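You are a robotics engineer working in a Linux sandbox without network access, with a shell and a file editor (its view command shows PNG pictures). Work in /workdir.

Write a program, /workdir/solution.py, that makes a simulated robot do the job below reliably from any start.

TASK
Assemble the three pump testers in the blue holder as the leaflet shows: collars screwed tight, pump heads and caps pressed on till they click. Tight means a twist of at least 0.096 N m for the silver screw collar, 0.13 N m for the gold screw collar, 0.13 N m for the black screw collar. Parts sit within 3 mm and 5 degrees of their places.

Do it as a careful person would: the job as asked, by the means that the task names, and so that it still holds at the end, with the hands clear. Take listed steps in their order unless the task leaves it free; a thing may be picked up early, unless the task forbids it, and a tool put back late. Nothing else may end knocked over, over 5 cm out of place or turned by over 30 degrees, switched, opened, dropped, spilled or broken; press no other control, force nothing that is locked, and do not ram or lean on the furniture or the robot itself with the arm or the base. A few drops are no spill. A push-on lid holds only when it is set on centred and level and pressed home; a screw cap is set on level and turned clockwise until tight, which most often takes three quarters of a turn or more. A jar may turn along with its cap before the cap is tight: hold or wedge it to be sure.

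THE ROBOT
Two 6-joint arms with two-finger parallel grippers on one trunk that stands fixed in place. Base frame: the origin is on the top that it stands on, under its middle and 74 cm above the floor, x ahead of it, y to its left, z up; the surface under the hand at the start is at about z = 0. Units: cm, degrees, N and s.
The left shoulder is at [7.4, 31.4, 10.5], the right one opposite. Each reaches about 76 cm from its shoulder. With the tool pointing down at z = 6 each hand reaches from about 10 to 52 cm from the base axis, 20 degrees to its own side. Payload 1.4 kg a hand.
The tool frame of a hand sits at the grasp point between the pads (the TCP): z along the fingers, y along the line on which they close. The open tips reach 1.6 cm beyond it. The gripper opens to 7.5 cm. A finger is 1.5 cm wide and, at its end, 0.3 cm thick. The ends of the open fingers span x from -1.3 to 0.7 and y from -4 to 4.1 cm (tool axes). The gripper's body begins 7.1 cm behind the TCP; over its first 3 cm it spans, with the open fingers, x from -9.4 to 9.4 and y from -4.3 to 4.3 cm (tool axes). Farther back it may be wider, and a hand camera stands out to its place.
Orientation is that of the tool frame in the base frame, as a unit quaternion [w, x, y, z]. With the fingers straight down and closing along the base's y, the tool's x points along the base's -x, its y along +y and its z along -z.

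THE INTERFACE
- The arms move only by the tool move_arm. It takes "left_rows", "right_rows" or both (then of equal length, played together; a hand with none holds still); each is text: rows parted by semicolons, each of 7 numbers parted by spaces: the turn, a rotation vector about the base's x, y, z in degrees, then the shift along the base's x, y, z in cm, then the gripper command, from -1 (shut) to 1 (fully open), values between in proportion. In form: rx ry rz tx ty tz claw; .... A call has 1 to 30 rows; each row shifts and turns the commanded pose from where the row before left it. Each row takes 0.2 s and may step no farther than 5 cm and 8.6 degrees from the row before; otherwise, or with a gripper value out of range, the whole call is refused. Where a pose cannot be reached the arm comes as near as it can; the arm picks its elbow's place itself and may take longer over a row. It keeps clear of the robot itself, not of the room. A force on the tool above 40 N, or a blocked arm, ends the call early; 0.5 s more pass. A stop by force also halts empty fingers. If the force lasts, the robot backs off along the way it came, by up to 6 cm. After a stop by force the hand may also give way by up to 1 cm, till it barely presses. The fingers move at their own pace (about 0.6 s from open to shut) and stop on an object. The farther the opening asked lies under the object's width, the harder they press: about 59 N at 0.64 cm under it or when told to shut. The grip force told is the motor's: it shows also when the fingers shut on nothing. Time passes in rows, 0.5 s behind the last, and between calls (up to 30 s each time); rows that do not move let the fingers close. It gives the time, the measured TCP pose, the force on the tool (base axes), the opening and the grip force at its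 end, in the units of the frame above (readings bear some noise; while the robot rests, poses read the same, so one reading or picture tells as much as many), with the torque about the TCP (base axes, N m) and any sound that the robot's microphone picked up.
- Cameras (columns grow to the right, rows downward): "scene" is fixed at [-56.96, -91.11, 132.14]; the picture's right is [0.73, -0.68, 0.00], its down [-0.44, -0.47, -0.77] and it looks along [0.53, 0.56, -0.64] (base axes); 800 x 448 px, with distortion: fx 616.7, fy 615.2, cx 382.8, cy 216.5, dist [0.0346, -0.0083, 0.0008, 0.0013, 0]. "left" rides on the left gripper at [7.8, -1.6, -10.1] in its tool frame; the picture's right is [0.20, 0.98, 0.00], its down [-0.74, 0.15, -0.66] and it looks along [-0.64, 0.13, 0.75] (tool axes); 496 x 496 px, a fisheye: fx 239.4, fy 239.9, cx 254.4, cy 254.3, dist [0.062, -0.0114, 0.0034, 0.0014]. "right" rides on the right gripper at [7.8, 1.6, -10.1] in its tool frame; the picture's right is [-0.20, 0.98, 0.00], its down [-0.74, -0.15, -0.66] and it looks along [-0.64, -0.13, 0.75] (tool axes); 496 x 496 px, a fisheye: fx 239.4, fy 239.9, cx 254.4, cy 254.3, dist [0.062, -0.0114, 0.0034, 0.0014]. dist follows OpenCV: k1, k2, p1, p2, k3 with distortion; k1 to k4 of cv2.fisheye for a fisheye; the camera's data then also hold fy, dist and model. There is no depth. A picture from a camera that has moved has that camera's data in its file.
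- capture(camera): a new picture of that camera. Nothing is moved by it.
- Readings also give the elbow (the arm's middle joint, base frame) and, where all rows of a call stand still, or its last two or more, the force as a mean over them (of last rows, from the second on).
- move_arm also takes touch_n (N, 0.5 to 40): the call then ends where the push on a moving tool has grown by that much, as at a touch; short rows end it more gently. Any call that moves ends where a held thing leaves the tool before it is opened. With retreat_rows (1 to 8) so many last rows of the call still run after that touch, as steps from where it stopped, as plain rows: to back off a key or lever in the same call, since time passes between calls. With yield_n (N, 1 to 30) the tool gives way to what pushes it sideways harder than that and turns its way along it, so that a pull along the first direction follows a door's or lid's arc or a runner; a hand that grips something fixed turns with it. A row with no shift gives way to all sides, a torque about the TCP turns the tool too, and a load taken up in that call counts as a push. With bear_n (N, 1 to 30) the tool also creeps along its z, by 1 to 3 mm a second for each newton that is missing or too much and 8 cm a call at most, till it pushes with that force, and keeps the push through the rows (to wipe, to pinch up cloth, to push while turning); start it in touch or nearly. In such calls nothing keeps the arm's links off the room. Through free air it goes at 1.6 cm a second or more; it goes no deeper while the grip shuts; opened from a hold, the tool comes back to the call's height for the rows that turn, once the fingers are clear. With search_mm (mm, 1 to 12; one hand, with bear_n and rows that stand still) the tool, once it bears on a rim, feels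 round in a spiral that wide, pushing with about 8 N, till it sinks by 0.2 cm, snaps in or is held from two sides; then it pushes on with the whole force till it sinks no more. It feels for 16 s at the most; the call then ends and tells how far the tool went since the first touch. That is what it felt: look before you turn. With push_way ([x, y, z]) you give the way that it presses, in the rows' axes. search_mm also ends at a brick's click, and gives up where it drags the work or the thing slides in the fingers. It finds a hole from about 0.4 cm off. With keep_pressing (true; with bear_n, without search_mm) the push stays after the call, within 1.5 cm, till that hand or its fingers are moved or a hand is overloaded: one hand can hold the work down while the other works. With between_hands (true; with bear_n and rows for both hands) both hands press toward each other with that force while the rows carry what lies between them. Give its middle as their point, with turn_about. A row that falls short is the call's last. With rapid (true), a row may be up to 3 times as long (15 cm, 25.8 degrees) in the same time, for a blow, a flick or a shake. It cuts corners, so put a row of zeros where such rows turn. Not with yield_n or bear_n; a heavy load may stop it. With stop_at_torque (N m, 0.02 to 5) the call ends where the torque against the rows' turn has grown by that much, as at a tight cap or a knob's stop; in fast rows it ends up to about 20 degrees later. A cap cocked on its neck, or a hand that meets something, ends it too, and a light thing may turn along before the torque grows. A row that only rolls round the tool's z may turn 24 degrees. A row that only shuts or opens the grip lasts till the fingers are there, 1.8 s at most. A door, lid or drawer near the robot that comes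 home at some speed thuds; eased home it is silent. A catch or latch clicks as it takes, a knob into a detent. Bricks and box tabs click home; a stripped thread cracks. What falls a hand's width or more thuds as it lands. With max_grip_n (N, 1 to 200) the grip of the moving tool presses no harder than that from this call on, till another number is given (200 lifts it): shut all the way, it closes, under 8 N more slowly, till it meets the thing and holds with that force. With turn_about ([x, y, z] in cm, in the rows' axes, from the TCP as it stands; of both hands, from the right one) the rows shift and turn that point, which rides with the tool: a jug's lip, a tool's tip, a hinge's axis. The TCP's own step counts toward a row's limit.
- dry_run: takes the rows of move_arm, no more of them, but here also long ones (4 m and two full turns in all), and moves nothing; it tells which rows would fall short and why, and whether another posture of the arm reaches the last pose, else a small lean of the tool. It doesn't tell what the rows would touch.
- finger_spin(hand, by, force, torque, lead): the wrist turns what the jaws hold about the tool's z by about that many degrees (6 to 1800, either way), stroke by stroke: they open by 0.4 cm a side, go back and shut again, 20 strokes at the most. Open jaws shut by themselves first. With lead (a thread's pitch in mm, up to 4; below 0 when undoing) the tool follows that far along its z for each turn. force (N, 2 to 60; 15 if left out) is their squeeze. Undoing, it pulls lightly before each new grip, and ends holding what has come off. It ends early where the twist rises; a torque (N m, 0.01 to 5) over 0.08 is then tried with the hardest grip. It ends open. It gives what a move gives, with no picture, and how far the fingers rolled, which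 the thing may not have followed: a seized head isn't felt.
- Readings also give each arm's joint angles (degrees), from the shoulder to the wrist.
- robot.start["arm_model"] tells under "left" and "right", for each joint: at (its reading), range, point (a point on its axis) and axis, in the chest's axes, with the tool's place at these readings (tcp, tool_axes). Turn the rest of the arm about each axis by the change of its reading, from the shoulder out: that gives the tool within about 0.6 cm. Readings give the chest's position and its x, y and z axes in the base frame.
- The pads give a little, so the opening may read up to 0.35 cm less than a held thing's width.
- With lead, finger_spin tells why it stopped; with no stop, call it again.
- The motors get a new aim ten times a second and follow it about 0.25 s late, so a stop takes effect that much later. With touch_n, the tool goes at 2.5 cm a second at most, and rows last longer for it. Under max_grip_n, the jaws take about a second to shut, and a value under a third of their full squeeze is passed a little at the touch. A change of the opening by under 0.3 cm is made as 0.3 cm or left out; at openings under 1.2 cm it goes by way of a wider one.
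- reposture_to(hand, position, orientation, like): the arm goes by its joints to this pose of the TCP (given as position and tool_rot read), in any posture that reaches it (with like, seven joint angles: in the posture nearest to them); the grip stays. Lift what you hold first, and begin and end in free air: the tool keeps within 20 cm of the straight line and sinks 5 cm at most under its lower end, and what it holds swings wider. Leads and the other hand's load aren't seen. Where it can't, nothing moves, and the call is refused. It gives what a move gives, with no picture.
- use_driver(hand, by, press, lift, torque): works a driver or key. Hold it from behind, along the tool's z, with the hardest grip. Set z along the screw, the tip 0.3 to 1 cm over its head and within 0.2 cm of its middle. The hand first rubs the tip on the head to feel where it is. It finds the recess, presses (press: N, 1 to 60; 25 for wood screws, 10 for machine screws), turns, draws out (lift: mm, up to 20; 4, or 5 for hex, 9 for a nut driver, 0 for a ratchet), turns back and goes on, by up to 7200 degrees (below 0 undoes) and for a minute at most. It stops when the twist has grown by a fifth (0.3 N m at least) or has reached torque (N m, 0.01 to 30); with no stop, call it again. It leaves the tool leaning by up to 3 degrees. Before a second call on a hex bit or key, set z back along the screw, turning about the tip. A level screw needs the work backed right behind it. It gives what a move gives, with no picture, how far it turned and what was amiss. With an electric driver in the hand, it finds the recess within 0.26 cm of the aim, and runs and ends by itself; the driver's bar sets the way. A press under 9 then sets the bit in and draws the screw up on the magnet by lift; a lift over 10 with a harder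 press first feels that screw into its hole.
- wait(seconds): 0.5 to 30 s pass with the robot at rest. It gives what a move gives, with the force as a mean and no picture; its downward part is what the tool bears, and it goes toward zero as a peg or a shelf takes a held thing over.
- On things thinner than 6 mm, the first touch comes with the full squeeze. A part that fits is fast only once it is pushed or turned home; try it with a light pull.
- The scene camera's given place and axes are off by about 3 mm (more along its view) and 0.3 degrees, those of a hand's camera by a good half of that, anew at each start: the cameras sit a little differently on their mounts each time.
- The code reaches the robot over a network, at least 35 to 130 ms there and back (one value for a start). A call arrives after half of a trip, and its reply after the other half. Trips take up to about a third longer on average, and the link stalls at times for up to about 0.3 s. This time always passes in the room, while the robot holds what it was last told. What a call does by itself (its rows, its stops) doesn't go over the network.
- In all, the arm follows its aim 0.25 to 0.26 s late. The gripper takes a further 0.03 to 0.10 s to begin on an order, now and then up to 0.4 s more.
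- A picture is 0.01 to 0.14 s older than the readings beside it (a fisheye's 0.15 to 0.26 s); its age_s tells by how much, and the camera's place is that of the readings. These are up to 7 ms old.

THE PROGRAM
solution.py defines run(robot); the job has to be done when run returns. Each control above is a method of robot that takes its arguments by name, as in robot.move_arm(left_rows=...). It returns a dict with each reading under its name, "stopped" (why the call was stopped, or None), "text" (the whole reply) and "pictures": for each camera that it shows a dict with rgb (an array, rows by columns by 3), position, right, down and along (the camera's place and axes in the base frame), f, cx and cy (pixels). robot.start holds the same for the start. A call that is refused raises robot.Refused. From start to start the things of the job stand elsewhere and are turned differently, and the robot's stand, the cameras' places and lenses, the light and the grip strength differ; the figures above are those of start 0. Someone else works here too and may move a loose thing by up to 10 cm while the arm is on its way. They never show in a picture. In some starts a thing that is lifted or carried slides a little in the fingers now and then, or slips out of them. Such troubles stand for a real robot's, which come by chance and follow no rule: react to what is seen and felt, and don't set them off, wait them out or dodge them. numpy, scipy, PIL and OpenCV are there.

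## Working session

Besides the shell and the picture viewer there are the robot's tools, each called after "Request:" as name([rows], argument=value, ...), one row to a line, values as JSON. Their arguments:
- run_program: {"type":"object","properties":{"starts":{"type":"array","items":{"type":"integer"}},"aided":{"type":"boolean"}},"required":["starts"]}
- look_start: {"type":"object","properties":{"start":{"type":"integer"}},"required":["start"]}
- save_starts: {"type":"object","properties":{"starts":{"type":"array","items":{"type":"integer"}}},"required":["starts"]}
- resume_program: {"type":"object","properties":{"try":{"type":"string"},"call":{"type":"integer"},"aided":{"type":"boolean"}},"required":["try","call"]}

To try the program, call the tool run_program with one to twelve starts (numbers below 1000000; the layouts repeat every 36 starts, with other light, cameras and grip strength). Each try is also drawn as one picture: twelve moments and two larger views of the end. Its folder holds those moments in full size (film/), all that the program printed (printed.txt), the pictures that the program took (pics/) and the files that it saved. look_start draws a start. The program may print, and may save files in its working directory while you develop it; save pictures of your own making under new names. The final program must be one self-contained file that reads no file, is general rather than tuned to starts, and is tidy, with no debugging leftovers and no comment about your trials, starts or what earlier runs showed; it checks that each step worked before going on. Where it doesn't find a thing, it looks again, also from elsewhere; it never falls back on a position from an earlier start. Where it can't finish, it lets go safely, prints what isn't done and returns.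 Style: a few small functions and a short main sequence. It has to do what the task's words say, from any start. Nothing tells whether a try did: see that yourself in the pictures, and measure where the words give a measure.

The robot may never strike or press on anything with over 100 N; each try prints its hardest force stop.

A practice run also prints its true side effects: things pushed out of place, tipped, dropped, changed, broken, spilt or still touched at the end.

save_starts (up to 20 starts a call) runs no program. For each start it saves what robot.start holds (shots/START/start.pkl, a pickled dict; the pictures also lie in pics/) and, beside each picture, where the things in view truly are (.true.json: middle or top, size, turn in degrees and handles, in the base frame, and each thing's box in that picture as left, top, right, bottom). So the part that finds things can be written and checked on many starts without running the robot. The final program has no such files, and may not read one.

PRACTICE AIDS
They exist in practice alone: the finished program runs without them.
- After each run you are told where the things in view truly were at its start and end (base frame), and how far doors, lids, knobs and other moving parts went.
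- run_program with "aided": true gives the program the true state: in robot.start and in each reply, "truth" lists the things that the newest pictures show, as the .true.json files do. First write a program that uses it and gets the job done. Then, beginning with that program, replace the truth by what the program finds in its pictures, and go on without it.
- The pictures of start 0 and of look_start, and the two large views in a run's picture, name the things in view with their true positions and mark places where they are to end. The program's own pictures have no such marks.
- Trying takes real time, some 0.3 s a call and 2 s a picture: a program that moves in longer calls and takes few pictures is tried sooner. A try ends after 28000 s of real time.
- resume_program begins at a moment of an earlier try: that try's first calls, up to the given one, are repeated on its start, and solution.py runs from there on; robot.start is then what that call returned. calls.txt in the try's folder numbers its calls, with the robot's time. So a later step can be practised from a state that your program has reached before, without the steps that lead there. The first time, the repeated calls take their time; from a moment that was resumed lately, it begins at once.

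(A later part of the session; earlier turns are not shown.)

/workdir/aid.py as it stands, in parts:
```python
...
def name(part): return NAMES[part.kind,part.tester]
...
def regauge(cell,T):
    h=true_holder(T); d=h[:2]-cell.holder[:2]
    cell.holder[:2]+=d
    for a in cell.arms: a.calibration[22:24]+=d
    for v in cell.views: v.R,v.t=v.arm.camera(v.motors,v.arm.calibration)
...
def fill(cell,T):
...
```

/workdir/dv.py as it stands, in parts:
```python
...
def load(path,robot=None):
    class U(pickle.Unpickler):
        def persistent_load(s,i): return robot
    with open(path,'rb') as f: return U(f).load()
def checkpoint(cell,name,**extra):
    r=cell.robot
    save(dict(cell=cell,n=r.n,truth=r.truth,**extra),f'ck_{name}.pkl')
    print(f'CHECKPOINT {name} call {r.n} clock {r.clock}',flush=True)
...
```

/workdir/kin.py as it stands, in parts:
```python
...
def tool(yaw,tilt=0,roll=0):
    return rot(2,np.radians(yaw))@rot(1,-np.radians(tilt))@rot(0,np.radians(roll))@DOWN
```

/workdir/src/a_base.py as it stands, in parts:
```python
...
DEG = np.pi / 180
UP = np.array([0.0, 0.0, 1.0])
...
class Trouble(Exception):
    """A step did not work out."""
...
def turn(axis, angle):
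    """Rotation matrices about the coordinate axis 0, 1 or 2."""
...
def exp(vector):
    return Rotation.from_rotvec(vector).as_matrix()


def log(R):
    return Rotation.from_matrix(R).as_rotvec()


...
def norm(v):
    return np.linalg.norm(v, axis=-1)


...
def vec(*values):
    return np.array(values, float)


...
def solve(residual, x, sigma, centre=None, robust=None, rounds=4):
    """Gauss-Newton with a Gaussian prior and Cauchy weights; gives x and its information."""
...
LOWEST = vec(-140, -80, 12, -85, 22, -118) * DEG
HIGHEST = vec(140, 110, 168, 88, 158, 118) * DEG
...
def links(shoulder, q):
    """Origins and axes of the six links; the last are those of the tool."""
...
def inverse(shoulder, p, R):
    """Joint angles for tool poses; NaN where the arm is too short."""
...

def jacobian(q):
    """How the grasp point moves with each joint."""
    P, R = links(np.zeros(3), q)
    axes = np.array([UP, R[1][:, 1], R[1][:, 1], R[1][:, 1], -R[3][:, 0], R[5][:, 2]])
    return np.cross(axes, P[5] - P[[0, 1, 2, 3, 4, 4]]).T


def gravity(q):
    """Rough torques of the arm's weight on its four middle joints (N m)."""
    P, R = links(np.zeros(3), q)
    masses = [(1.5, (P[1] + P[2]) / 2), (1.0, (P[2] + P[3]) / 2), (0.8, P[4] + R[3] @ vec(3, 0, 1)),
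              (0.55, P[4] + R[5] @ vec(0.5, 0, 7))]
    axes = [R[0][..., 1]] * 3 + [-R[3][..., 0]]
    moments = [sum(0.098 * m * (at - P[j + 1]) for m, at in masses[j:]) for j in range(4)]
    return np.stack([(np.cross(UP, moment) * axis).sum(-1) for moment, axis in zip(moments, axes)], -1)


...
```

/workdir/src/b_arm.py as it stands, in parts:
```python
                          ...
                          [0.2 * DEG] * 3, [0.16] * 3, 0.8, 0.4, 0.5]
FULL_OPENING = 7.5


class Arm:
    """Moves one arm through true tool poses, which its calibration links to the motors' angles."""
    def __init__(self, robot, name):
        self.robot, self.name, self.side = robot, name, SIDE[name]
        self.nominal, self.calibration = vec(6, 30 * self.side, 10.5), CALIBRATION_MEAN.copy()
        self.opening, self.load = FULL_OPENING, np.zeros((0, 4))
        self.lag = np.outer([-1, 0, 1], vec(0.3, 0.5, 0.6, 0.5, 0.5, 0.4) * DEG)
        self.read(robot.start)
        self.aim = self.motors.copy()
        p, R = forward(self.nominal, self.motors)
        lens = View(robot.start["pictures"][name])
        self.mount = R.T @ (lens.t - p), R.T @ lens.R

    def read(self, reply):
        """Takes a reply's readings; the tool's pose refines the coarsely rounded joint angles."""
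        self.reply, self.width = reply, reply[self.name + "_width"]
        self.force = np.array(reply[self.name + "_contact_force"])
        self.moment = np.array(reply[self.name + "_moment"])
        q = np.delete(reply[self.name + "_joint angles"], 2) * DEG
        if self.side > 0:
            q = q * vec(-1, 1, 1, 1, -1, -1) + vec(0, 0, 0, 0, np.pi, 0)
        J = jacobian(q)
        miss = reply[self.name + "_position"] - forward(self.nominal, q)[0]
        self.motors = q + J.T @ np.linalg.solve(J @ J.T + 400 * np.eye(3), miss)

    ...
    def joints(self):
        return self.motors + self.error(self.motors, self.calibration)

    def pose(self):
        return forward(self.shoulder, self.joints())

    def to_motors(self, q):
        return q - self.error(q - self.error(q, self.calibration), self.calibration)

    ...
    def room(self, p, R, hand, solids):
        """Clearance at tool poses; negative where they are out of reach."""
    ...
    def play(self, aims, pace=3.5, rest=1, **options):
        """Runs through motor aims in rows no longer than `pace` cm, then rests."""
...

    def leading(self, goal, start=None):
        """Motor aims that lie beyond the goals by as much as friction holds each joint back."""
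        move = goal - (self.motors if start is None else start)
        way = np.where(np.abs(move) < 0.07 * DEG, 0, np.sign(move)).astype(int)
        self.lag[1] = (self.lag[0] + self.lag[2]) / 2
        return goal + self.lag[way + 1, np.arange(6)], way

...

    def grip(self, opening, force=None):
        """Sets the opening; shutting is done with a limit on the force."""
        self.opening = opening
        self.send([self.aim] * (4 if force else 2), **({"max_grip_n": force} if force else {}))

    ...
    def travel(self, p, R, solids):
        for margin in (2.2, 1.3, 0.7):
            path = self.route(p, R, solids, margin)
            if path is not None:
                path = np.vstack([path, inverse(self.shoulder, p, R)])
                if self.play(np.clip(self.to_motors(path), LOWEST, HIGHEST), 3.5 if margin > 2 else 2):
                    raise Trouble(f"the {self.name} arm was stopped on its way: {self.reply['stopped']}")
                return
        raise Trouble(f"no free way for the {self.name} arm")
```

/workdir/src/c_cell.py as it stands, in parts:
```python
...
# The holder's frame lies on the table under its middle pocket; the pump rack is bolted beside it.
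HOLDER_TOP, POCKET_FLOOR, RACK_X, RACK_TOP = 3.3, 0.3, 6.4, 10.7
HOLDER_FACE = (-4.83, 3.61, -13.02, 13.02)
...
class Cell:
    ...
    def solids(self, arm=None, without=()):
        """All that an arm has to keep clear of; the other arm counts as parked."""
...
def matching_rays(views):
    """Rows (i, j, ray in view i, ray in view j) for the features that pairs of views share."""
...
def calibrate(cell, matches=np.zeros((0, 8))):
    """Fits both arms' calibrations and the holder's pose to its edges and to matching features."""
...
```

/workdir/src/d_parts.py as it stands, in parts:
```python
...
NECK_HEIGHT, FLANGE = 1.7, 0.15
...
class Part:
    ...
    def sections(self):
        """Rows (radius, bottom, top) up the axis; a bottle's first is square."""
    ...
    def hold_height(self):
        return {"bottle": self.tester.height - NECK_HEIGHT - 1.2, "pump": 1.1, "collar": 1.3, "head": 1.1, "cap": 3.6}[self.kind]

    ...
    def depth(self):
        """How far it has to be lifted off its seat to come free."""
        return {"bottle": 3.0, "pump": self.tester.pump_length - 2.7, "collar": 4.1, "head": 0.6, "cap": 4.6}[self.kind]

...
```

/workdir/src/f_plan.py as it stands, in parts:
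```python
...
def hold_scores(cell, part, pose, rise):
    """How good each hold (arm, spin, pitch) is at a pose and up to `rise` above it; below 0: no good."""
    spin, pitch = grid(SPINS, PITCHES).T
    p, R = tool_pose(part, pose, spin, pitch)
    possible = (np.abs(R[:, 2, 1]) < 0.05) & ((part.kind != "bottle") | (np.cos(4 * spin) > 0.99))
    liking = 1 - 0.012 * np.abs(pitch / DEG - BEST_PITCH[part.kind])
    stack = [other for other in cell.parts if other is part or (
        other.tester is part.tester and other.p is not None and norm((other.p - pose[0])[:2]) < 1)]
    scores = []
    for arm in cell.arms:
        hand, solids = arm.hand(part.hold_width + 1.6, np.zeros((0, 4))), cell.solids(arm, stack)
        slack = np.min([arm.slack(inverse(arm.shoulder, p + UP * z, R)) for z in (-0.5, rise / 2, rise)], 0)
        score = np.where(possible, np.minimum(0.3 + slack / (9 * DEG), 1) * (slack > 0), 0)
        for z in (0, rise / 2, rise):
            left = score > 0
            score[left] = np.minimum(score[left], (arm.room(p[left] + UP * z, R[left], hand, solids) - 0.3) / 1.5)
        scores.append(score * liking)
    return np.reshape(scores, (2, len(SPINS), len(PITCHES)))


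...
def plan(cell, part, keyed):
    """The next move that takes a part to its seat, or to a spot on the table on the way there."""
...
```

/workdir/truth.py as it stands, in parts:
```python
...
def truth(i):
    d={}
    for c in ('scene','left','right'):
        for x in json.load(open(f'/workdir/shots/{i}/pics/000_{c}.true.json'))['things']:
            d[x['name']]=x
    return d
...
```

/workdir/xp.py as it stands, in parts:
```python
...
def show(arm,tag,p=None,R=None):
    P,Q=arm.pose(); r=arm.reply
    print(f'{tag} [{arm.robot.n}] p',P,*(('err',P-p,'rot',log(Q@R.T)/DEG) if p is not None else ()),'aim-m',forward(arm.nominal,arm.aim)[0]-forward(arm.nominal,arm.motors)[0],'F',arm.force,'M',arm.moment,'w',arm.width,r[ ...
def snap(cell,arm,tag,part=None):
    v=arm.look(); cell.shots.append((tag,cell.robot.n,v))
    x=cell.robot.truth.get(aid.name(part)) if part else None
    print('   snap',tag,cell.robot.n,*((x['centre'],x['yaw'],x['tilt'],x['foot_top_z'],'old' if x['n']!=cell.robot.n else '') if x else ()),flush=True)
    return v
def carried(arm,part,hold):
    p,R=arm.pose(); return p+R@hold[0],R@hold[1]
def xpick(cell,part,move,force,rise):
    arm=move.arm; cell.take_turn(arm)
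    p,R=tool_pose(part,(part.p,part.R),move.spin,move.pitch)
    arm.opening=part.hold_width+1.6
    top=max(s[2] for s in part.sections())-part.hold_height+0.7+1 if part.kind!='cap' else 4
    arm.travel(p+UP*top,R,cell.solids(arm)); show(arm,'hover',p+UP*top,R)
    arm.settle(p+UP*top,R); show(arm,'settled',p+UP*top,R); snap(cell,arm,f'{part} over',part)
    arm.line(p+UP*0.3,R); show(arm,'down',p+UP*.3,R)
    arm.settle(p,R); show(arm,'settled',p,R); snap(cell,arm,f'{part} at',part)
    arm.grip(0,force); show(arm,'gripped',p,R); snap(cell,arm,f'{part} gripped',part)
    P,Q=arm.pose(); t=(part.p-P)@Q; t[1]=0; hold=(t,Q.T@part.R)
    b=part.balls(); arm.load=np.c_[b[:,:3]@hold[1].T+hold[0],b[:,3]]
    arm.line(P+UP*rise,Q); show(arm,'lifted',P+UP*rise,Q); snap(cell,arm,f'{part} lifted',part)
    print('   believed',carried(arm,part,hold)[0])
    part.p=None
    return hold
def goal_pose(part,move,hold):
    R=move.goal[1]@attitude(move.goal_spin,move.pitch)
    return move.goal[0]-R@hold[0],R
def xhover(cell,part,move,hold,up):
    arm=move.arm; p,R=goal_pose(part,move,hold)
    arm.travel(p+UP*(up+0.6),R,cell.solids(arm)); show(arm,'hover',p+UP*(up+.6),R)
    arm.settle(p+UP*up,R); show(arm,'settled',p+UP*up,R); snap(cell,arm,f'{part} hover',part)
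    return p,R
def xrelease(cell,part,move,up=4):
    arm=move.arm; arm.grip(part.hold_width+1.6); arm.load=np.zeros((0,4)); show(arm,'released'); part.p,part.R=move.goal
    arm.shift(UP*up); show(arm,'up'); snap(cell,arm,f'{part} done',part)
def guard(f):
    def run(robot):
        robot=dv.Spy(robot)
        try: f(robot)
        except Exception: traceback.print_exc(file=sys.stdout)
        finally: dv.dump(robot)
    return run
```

View /workdir/v/a.png

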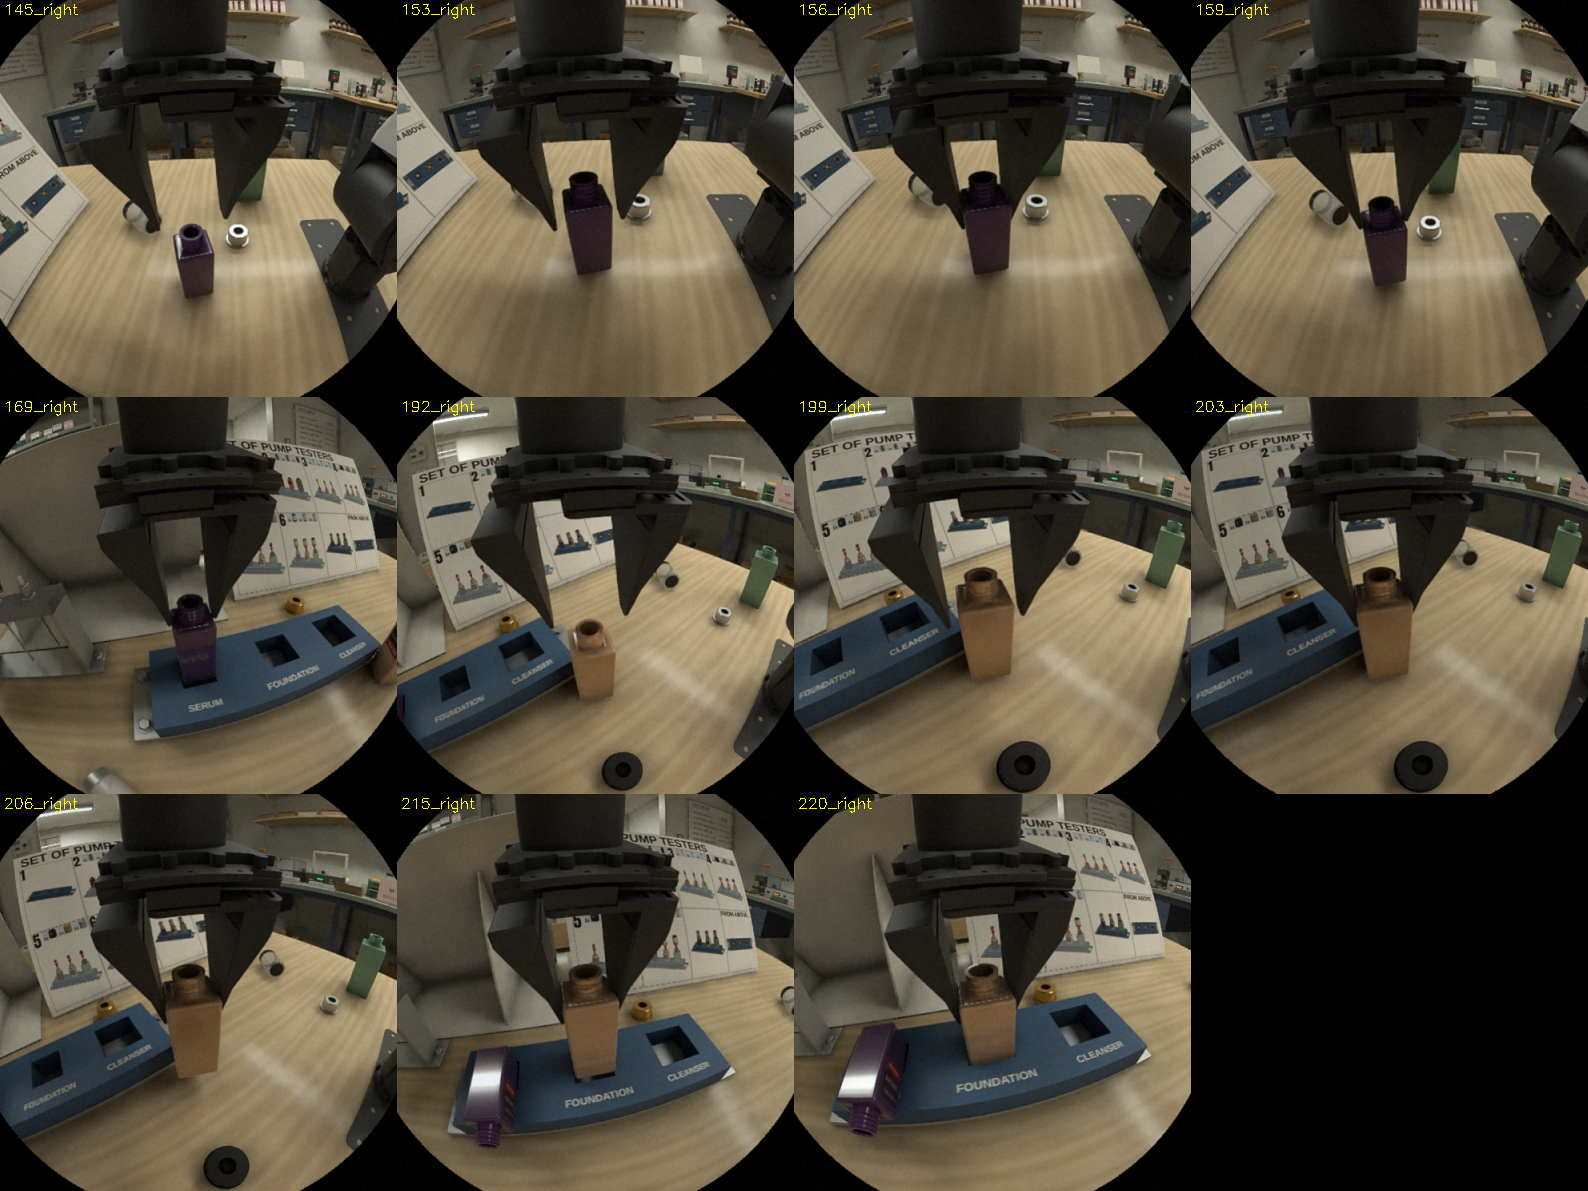

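```bash
cd /workdir; python3 - <<'EOF'
s=open('/workdir/src/a_base.py').read()
a=s.index("def jacobian(");b=s.index("def gravity(")
s=s[:a]+'''def jacobian(q, point=np.zeros(3)):
    """How a point of the tool shifts, and how the tool turns, with each joint."""
    P, R = links(np.zeros(3), q)
    axes = np.array([UP, R[1][:, 1], R[1][:, 1], R[1][:, 1], -R[3][:, 0], R[5][:, 2]])
    return np.vstack([np.cross(axes, P[5] + R[5] @ point - P[[0, 1, 2, 3, 4, 4]]).T, axes.T])


'''+s[b:]
open('/workdir/src/a_base.py','w').write(s)
s=open('/workdir/src/b_arm.py').read()
s=s.replace("J = jacobian(q)\n","J = jacobian(q)[:3]\n")
s=s.replace("FULL_OPENING = 7.5\n","FULL_OPENING = 7.5\nSTIFFNESS = vec(80, 80, 80, 10, 10, 10)  # N m per radian\nFRICTION = vec(0.35, 0.45, 0.58, 0.6, 0.35, 0.42) * DEG  # how far friction keeps a joint from its aim\n")
s=s.replace('''        self.lag = np.outer([-1, 0, 1], vec(0.3, 0.5, 0.6, 0.5, 0.5, 0.4) * DEG)
''','''        self.bias, self.friction, self.doubt = np.zeros(6), FRICTION.copy(), np.ones(6)
        self.tip = np.zeros(3)
''')
a=s.index("    def leading(");b=s.index("    def grip(")
s=s[:a]+'''    def leading(self, goal):
        """Motor aims that lie beyond the goals by as much as friction holds each joint back."""
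        move = goal - self.motors
        way = np.sign(move) * (np.abs(move) > 0.025 * DEG)
        return goal + self.bias + way * self.friction, way

    def bearing(self, q, force, twist=0.0):
        """How far the aims have to lie off for the tip to press down and to twist clockwise."""
        return jacobian(q, self.tip).T @ vec(0, 0, -force / 100, 0, 0, -twist) / STIFFNESS

    def line(self, p, R, pace=1.5, force=0.0, **options):
        """Moves the tool straight to a true pose, pressing down with a force."""
        p0, R0 = self.pose()
        s = np.linspace(0, 1, 13)[:, None]
        q = self.to_motors(inverse(self.shoulder, p0 + s * (p - p0), exp(s * log(R @ R0.T)) @ R0))
        if np.isnan(q).any():
            raise Trouble("a straight move leaves the arm's reach")
        aims = q + self.leading(q[-1])[0] - q[-1] + [self.bearing(posture, force) for posture in q]
        self.doubt[:] = np.minimum(self.doubt + norm(p - p0) / 8, 1)
        return self.play(np.clip(aims, LOWEST, HIGHEST), pace, **options)

    def shift(self, offset, pace=1.5, **options):
        p, R = self.pose()
        return self.line(p + offset, R, pace, **options)

    def miss(self, p, R):
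        """The shift of the tip and the turn that are lacking to a pose of the tool."""
        p0, R0 = self.pose()
        return np.r_[p + R @ self.tip - p0 - R0 @ self.tip, log(R @ R0.T)]

    def step(self, p, R, free=True):
        """A short, exact move of the tip; in free air it learns the joints' friction."""
        J, miss, before = jacobian(self.joints(), self.tip), self.miss(p, R), self.motors
        move = np.linalg.solve(J, miss)
        move[3:] *= np.abs(move[3:]) > 0.25 * DEG
        move[:3] = np.linalg.solve(J[:3, :3], miss[:3] - J[:3, 3:] @ move[3:])
        aim, way = self.leading(before + move)
        self.play([np.clip(aim, LOWEST, HIGHEST)], pace=0.7, rest=0)
        if free:
            surprise = (self.aim - self.motors - self.bias - way * self.friction) * (way != 0)
            share = 0.35 + 0.65 * self.doubt
            self.bias += share * surprise
            self.friction = np.clip(self.friction + (1 - share) * way * surprise, 0.3 * FRICTION, 2.5 * FRICTION)
            self.doubt *= (self.motors - before) * way < 0.04 * DEG
        return self.miss(p, R)[:3]

    def settle(self, p, R, within=0.05, tries=5):
        """In free air, brings the tip onto its place against the joints' friction."""
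        for _ in range(tries):
            miss = self.miss(p, R)
            if norm(miss[:3]) < within and norm(miss[3:]) < 0.6 * DEG:
                break
            self.step(p, R)

'''+s[b:]
s=s.replace('''                path = np.vstack([path, inverse(self.shoulder, p, R)])
''','''                path, self.doubt[:] = np.vstack([path, inverse(self.shoulder, p, R)]), 1
''')
s=s.replace("if self.play(np.clip(self.to_motors(path), LOWEST, HIGHEST), 3.5","if self.play(np.clip(self.to_motors(path) + self.bias, LOWEST, HIGHEST), 3.5")
open('/workdir/src/b_arm.py','w').write(s)
s=open('/workdir/src/c_cell.py').read()
s=s.replace("RACK_X, RACK_TOP = 3.3, 0.3, 6.4, 10.7","RACK_X, RACK_TOP = 3.3, 0.6, 6.4, 10.7")
open('/workdir/src/c_cell.py','w').write(s)
s=open('/workdir/src/d_parts.py').read()
s=s.replace('"bottle": 3.0, "pump"','"bottle": 2.7, "pump"').replace("self.tester.height - NECK_HEIGHT - 1.2","self.tester.height - NECK_HEIGHT - 1.8")
open('/workdir/src/d_parts.py','w').write(s)
s=open('/workdir/src/f_plan.py').read()
s=s.replace('''            score[left] = np.minimum(score[left], (arm.room(p[left] + UP * z, R[left], hand, solids) - 0.3) / 1.5)''','''            score[left] = np.minimum(score[left], (arm.room(p[left] + UP * z, R[left], hand, solids) - 0.3) / 1.5)''')
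s=s.replace('''        hand, solids = arm.hand(part.hold_width + 1.6, np.zeros((0, 4))), cell.solids(arm, stack)
''','''        hand, solids = arm.hand(part.hold_width + 1.6, np.zeros((0, 4))), cell.solids(arm, stack)
        if part.kind == "pump":
            hand = hand[hand[:, 3] > 0.46]
''')
open('/workdir/src/f_plan.py','w').write(s)

s=open('/workdir/xp.py').read()
s=s.replace("arm.load=np.c_[b[:,:3]@hold[1].T+hold[0],b[:,3]]","arm.load=np.c_[b[:,:3]@hold[1].T+hold[0],b[:,3]]; arm.tip=hold[0]")
s=s.replace('''    print('   believed',carried(arm,part,hold)[0])
''','''    slipped(cell,arm,part,hold)
''')
s=s.replace('''def goal_pose(''','''def slipped(cell,arm,part,hold):
    x=cell.robot.truth[aid.name(part)]; p,R=carried(arm,part,hold); S=np.array(part.sections()); mid=p+R[:,2]*(S[:,1].min()+S[:,2].max())/2
    d=x['centre']-mid; print('   believed',mid,'truth-believed',d)
    if x['n']==cell.robot.n and abs(d[2])>0.35:
        hold[0][:]+=d@arm.pose()[1]; arm.load[:,:3]+=d@arm.pose()[1]; print('   SLIP'); return True
def goal_pose(''')
a=s.index("def xhover");b=s.index("def xrelease")
s=s[:a]+'''def xhover(cell,part,move,hold,up):
    arm=move.arm; p,R=goal_pose(part,move,hold)
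    arm.travel(p+UP*(up+0.6),R,cell.solids(arm)); show(arm,'hover',p+UP*(up+.6),R)
    for _ in range(2):
        arm.settle(p+UP*up,R); show(arm,'settled',p+UP*up,R); snap(cell,arm,f'{part} hover',part)
        if not slipped(cell,arm,part,hold): break
        p,R=goal_pose(part,move,hold)
    return p,R
def steps(arm,p,R,zs,free):
    for z in zs:
        m=arm.step(p+UP*z,R,z>free); show(arm,f'z{z:.2f} tipmiss {m}',p+UP*z,R)
def upgrade(cell,robot):
    cell.robot=robot
    for a in cell.arms:
        a.robot=robot
        if not hasattr(a,'bias'): a.bias,a.friction,a.doubt,a.tip=np.zeros(6),FRICTION.copy(),np.ones(6),np.zeros(3)
'''+s[b:]
s=s.replace("arm.load=np.zeros((0,4)); show","arm.load=np.zeros((0,4)); arm.tip=np.zeros(3); show")
open('/workdir/xp.py','w').write(s)
EOF
sh build.sh
cat > solution.py <<'EOF'
import sys;sys.path.insert(0,'/workdir')
from xp import *
@guard
def run(robot):
    cell=dv.load('/workdir/cell8.pkl',robot); robot.n=110; upgrade(cell,robot); T=truth(8); cell.shots=[]
    calibrate(cell,matching_rays(cell.views)); aid.regauge(cell,T); aid.fill(cell,T); cell.views=[]
    for k,part in enumerate(cell.parts[:3]):
        part.R=part.R@turn(2,np.pi/2)
        move=plan(cell,part,True); arm=move.arm; print(part,arm.name,move.pitch/DEG,move.goal_spin/DEG,move.score,move.goal[0])
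        if move.goal[0][2]<0.3:
            part.R=part.R@turn(2,-np.pi/2); move=plan(cell,part,True); arm=move.arm
        hold=xpick(cell,part,move,45,4)
        p,R=xhover(cell,part,move,hold,3.7)
        steps(arm,p+vec(0.1,0.0,0)*k,R,(3.3,2.95,2.2,1.4,0.6,-0.3),2.8)
        snap(cell,arm,f'{part} in',part)
        xrelease(cell,part,move,5.5)
    dv.checkpoint(cell,'bottles')
    for k,part in enumerate(cell.parts[3:4]):
        move=plan(cell,part,False); arm=move.arm; print(part,arm.name,move.pitch/DEG,move.goal_spin/DEG,move.score,move.goal[0])
        hold=xpick(cell,part,move,20,part.depth+1)
        p,R=xhover(cell,part,move,hold,part.depth+1)
        arm.line(p+UP*3.5,R,pace=0.8); snap(cell,arm,f'{part} half',part)
        steps(arm,p,R,(3.0,2.5,1.8,1.1,0.4,-0.3),2.4)
        snap(cell,arm,f'{part} in',part)
        xrelease(cell,part,move,4)
    dv.checkpoint(cell,'pump1')
EOF
```

```text
(no output)
```

Request:
resume_program(try="006_start8", call=110, aided=true)

```text
start 8: the program ran to its end; ended at 337 s after 164 calls; force stops 0; side effects: none; picture: runs/009_start8/film.png
truly, at the start (base frame, cm): serum tester bottle middle [23.7, -30.2, 4.1], turned 106.0 degrees; short dip tube pump middle [38.0, 23.0, 8.5], turned -90.0 degrees; foundation tester bottle middle [24.4, -15.4, 4.6], turned 154.0 degrees; medium dip tube pump middle [38.0, 35.0, 8.0], turned -90.0 degrees; cleanser tester bottle middle [16.4, -46.8, 5.3], turned 94.0 degrees; long dip tube pump middle [38.0, 29.0, 7.3], turned -90.0 degrees; silver screw collar middle [19.0, -36.6, 0.9], turned 144.0 degrees; silver pump head middle [13.8, 33.4, 0.8], turned 65.0 degrees; silver rimmed cap middle [21.6, 14.8, 1.4], turned -132.0 degrees; gold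 screw collar middle [40.0, -10.9, 0.9], turned 102.0 degrees; gold pump head middle [13.1, 21.5, 0.8], turned 108.0 degrees; gold rimmed cap middle [14.9, 0.9, 1.6], turned -13.0 degrees; black screw collar middle [15.9, -11.7, 0.9], turned -18.0 degrees; black pump head middle [23.4, 32.3, 0.8], turned -111.0 degrees; black rimmed cap middle [31.9, -39.1, 1.8], turned 144.0 degrees; tester leaflet middle [54.1, -23.4, 13.3], turned -90.0 degrees
truly, at the end (base frame, cm): serum tester bottle middle [31.6, 6.4, 4.7], turned 90.0 degrees; short dip tube pump middle [31.5, 6.4, 6.5], turned 167.0 degrees; foundation tester bottle middle [31.6, -2.1, 5.2], turned 90.0 degrees; medium dip tube pump middle [38.0, 35.0, 8.0], turned -90.0 degrees; cleanser tester bottle middle [31.7, -10.6, 5.9], turned 90.0 degrees; long dip tube pump middle [38.0, 29.0, 7.3], turned -90.0 degrees; silver screw collar middle [19.0, -36.6, 0.9], turned 144.0 degrees; silver pump head middle [13.8, 33.4, 0.8], turned 65.0 degrees; silver rimmed cap middle [21.6, 14.8, 1.4], turned -132.0 degrees; gold screw collar middle [40.0, -10.9, 0.9], turned 102.0 degrees; gold rimmed cap middle [14.9, 0.9, 1.6], turned -13.0 degrees; black screw collar middle [15.9, -11.7, 0.9], turned -18.0 degrees; black pump head middle [23.4, 32.3, 0.8], turned -111.0 degrees; black rimmed cap middle [31.9, -39.1, 1.8], turned 144.0 degrees; carton leaflet middle [50.6, 21.0, 13.3], turned 90.0 degrees; tester leaflet middle [54.1, -23.4, 13.3], turned -90.0 degrees
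truly, parts that move: brown shipping carton front top flap turns from 90 (shut) to 0 (open) degrees: 0 at the start, 0 to 0 on the way, 0 at the end; brown shipping carton right top flap turns from 90 (shut) to 0 (open) degrees: -0 at the start, -0 to -0 on the way, -0 at the end; brown shipping carton back top flap turns from 90 (shut) to 0 (open) degrees: 0 at the start, 0 to 0 on the way, 0 at the end
ot [ 0.06  0.05 -0.08] aim-m [-0.06 -0.11 -0.33] F [-0.2 -0.6  2.7] M [0.05 0.07 0.  ] w 1.08 24.9
   snap serum pump gripped 249 [38.0, 23.0, 8.5] -88.0 0 [3.5, 13.4] 
lifted [250] p [37.26 23.2  20.67] err [-0.15  0.12  0.01] rot [ 0.01 -0.18  0.03] aim-m [ 0.11 -0.12 -0.06] F [-2.8  0.  -2.3] M [-0.03 -0.06 -0.02] w 1.08 24.1
   snap serum pump lifted 252 [37.8, 23.1, 16.6] -88.0 1 [11.7, 21.6] 
   believed [37.87 23.2  16.67] truth-believed [-0.07 -0.1  -0.07]
hover [253] p [31.88  7.23 19.48] err [0.11 0.16 0.12] rot [-0.29 -0.71  0.63] aim-m [-0.13 -0.17  0.07] F [-2.3  0.8 -2.6] M [ 0.02 -0.06  0.06] w 1.08 24.6
settled [257] p [31.75  7.11 18.75] err [-0.01  0.04 -0.01] rot [ 0.15 -0.21 -0.03] aim-m [-0.06 -0.29 -0.16] F [-0.1  1.4  0.1] M [-0.01  0.05  0.  ] w 1.08 24.6
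   snap serum pump hover 259 [31.5, 6.4, 14.5] 167.0 1 [9.5, 19.5] 
   believed [31.61  6.55 14.73] truth-believed [-0.11 -0.15 -0.23]
   snap serum pump half 262 [31.4, 6.5, 9.8] 168.0 1 [4.9, 14.8] 
z3.00 tipmiss [ 0.12 -0.03 -0.05] [263] p [31.65  7.08 13.61] err [-0.11  0.02  0.05] rot [ 0.27  0.14 -0.05] aim-m [-0.08 -0.21 -0.18] F [ 2.  -0.4  0.8] M [0.09 0.06 0.  ] w 1.08 24.2
z2.50 tipmiss [-0.06 -0.11  0.14] [264] p [31.81  7.17 12.92] err [ 0.05  0.11 -0.14] rot [-0.   -0.26  0.15] aim-m [ 0.05 -0.06  0.36] F [ 4.3 -2.9  2.1] M [0.06 0.05 0.  ] w 1.08 24.6
z1.80 tipmiss [0.   0.02 0.1 ] [265] p [31.76  7.04 12.26] err [-0.01 -0.02 -0.1 ] rot [ 0.05 -0.17 -0.07] aim-m [-0.04 -0.18 -0.36] F [-2.3  1.2 -0.8] M [ 0.03 -0.03  0.04] w 1.08 24.7
z1.10 tipmiss [-0.04  0.01 -0.04] [266] p [31.8   7.05 11.7 ] err [ 0.04 -0.02  0.04] rot [ 0.2   0.02 -0.04] aim-m [ 0.02 -0.06 -0.5 ] F [-0.1  0.9  0.5] M [-0.01  0.01 -0.01] w 1.08 24.7
z0.40 tipmiss [-0.03 -0.01 -0.12] [267] p [31.8   7.08 11.09] err [0.03 0.01 0.12] rot [ 0.09 -0.1   0.01] aim-m [-0.06 -0.12  0.19] F [ 2.8 -1.1  1.1] M [0.05 0.07 0.03] w 1.08 24.4
z-0.30 tipmiss [ 0.02  0.05 -0.38] [268] p [31.74  7.01 10.65] err [-0.02 -0.06  0.38] rot [ 0.11 -0.07 -0.05] aim-m [-0.05 -0.12 -0.84] F [1.6 0.  5.8] M [ 0.1   0.06 -0.03] w 1.08 24.3
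   snap serum pump in 270 [31.5, 6.4, 6.5] 167.0 1 [1.5, 11.5] 
released [271] p [31.77  7.06 10.7 ] aim-m [-0.08 -0.17 -0.9 ] F [ 1.1 -0.4 -0.2] M [ 0.01 -0.01  0.01] w 2.69 0.1
up [272] p [31.74  7.13 14.26] aim-m [-0.07 -0.12  0.51] F [-3.5  1.6 -3.3] M [-0.04 -0.1   0.03] w 2.69 0.2
   snap serum pump done 274 [31.5, 6.4, 6.5] 167.0 0 [1.5, 11.4] 
CHECKPOINT pump1 call 274 clock 336.4
```

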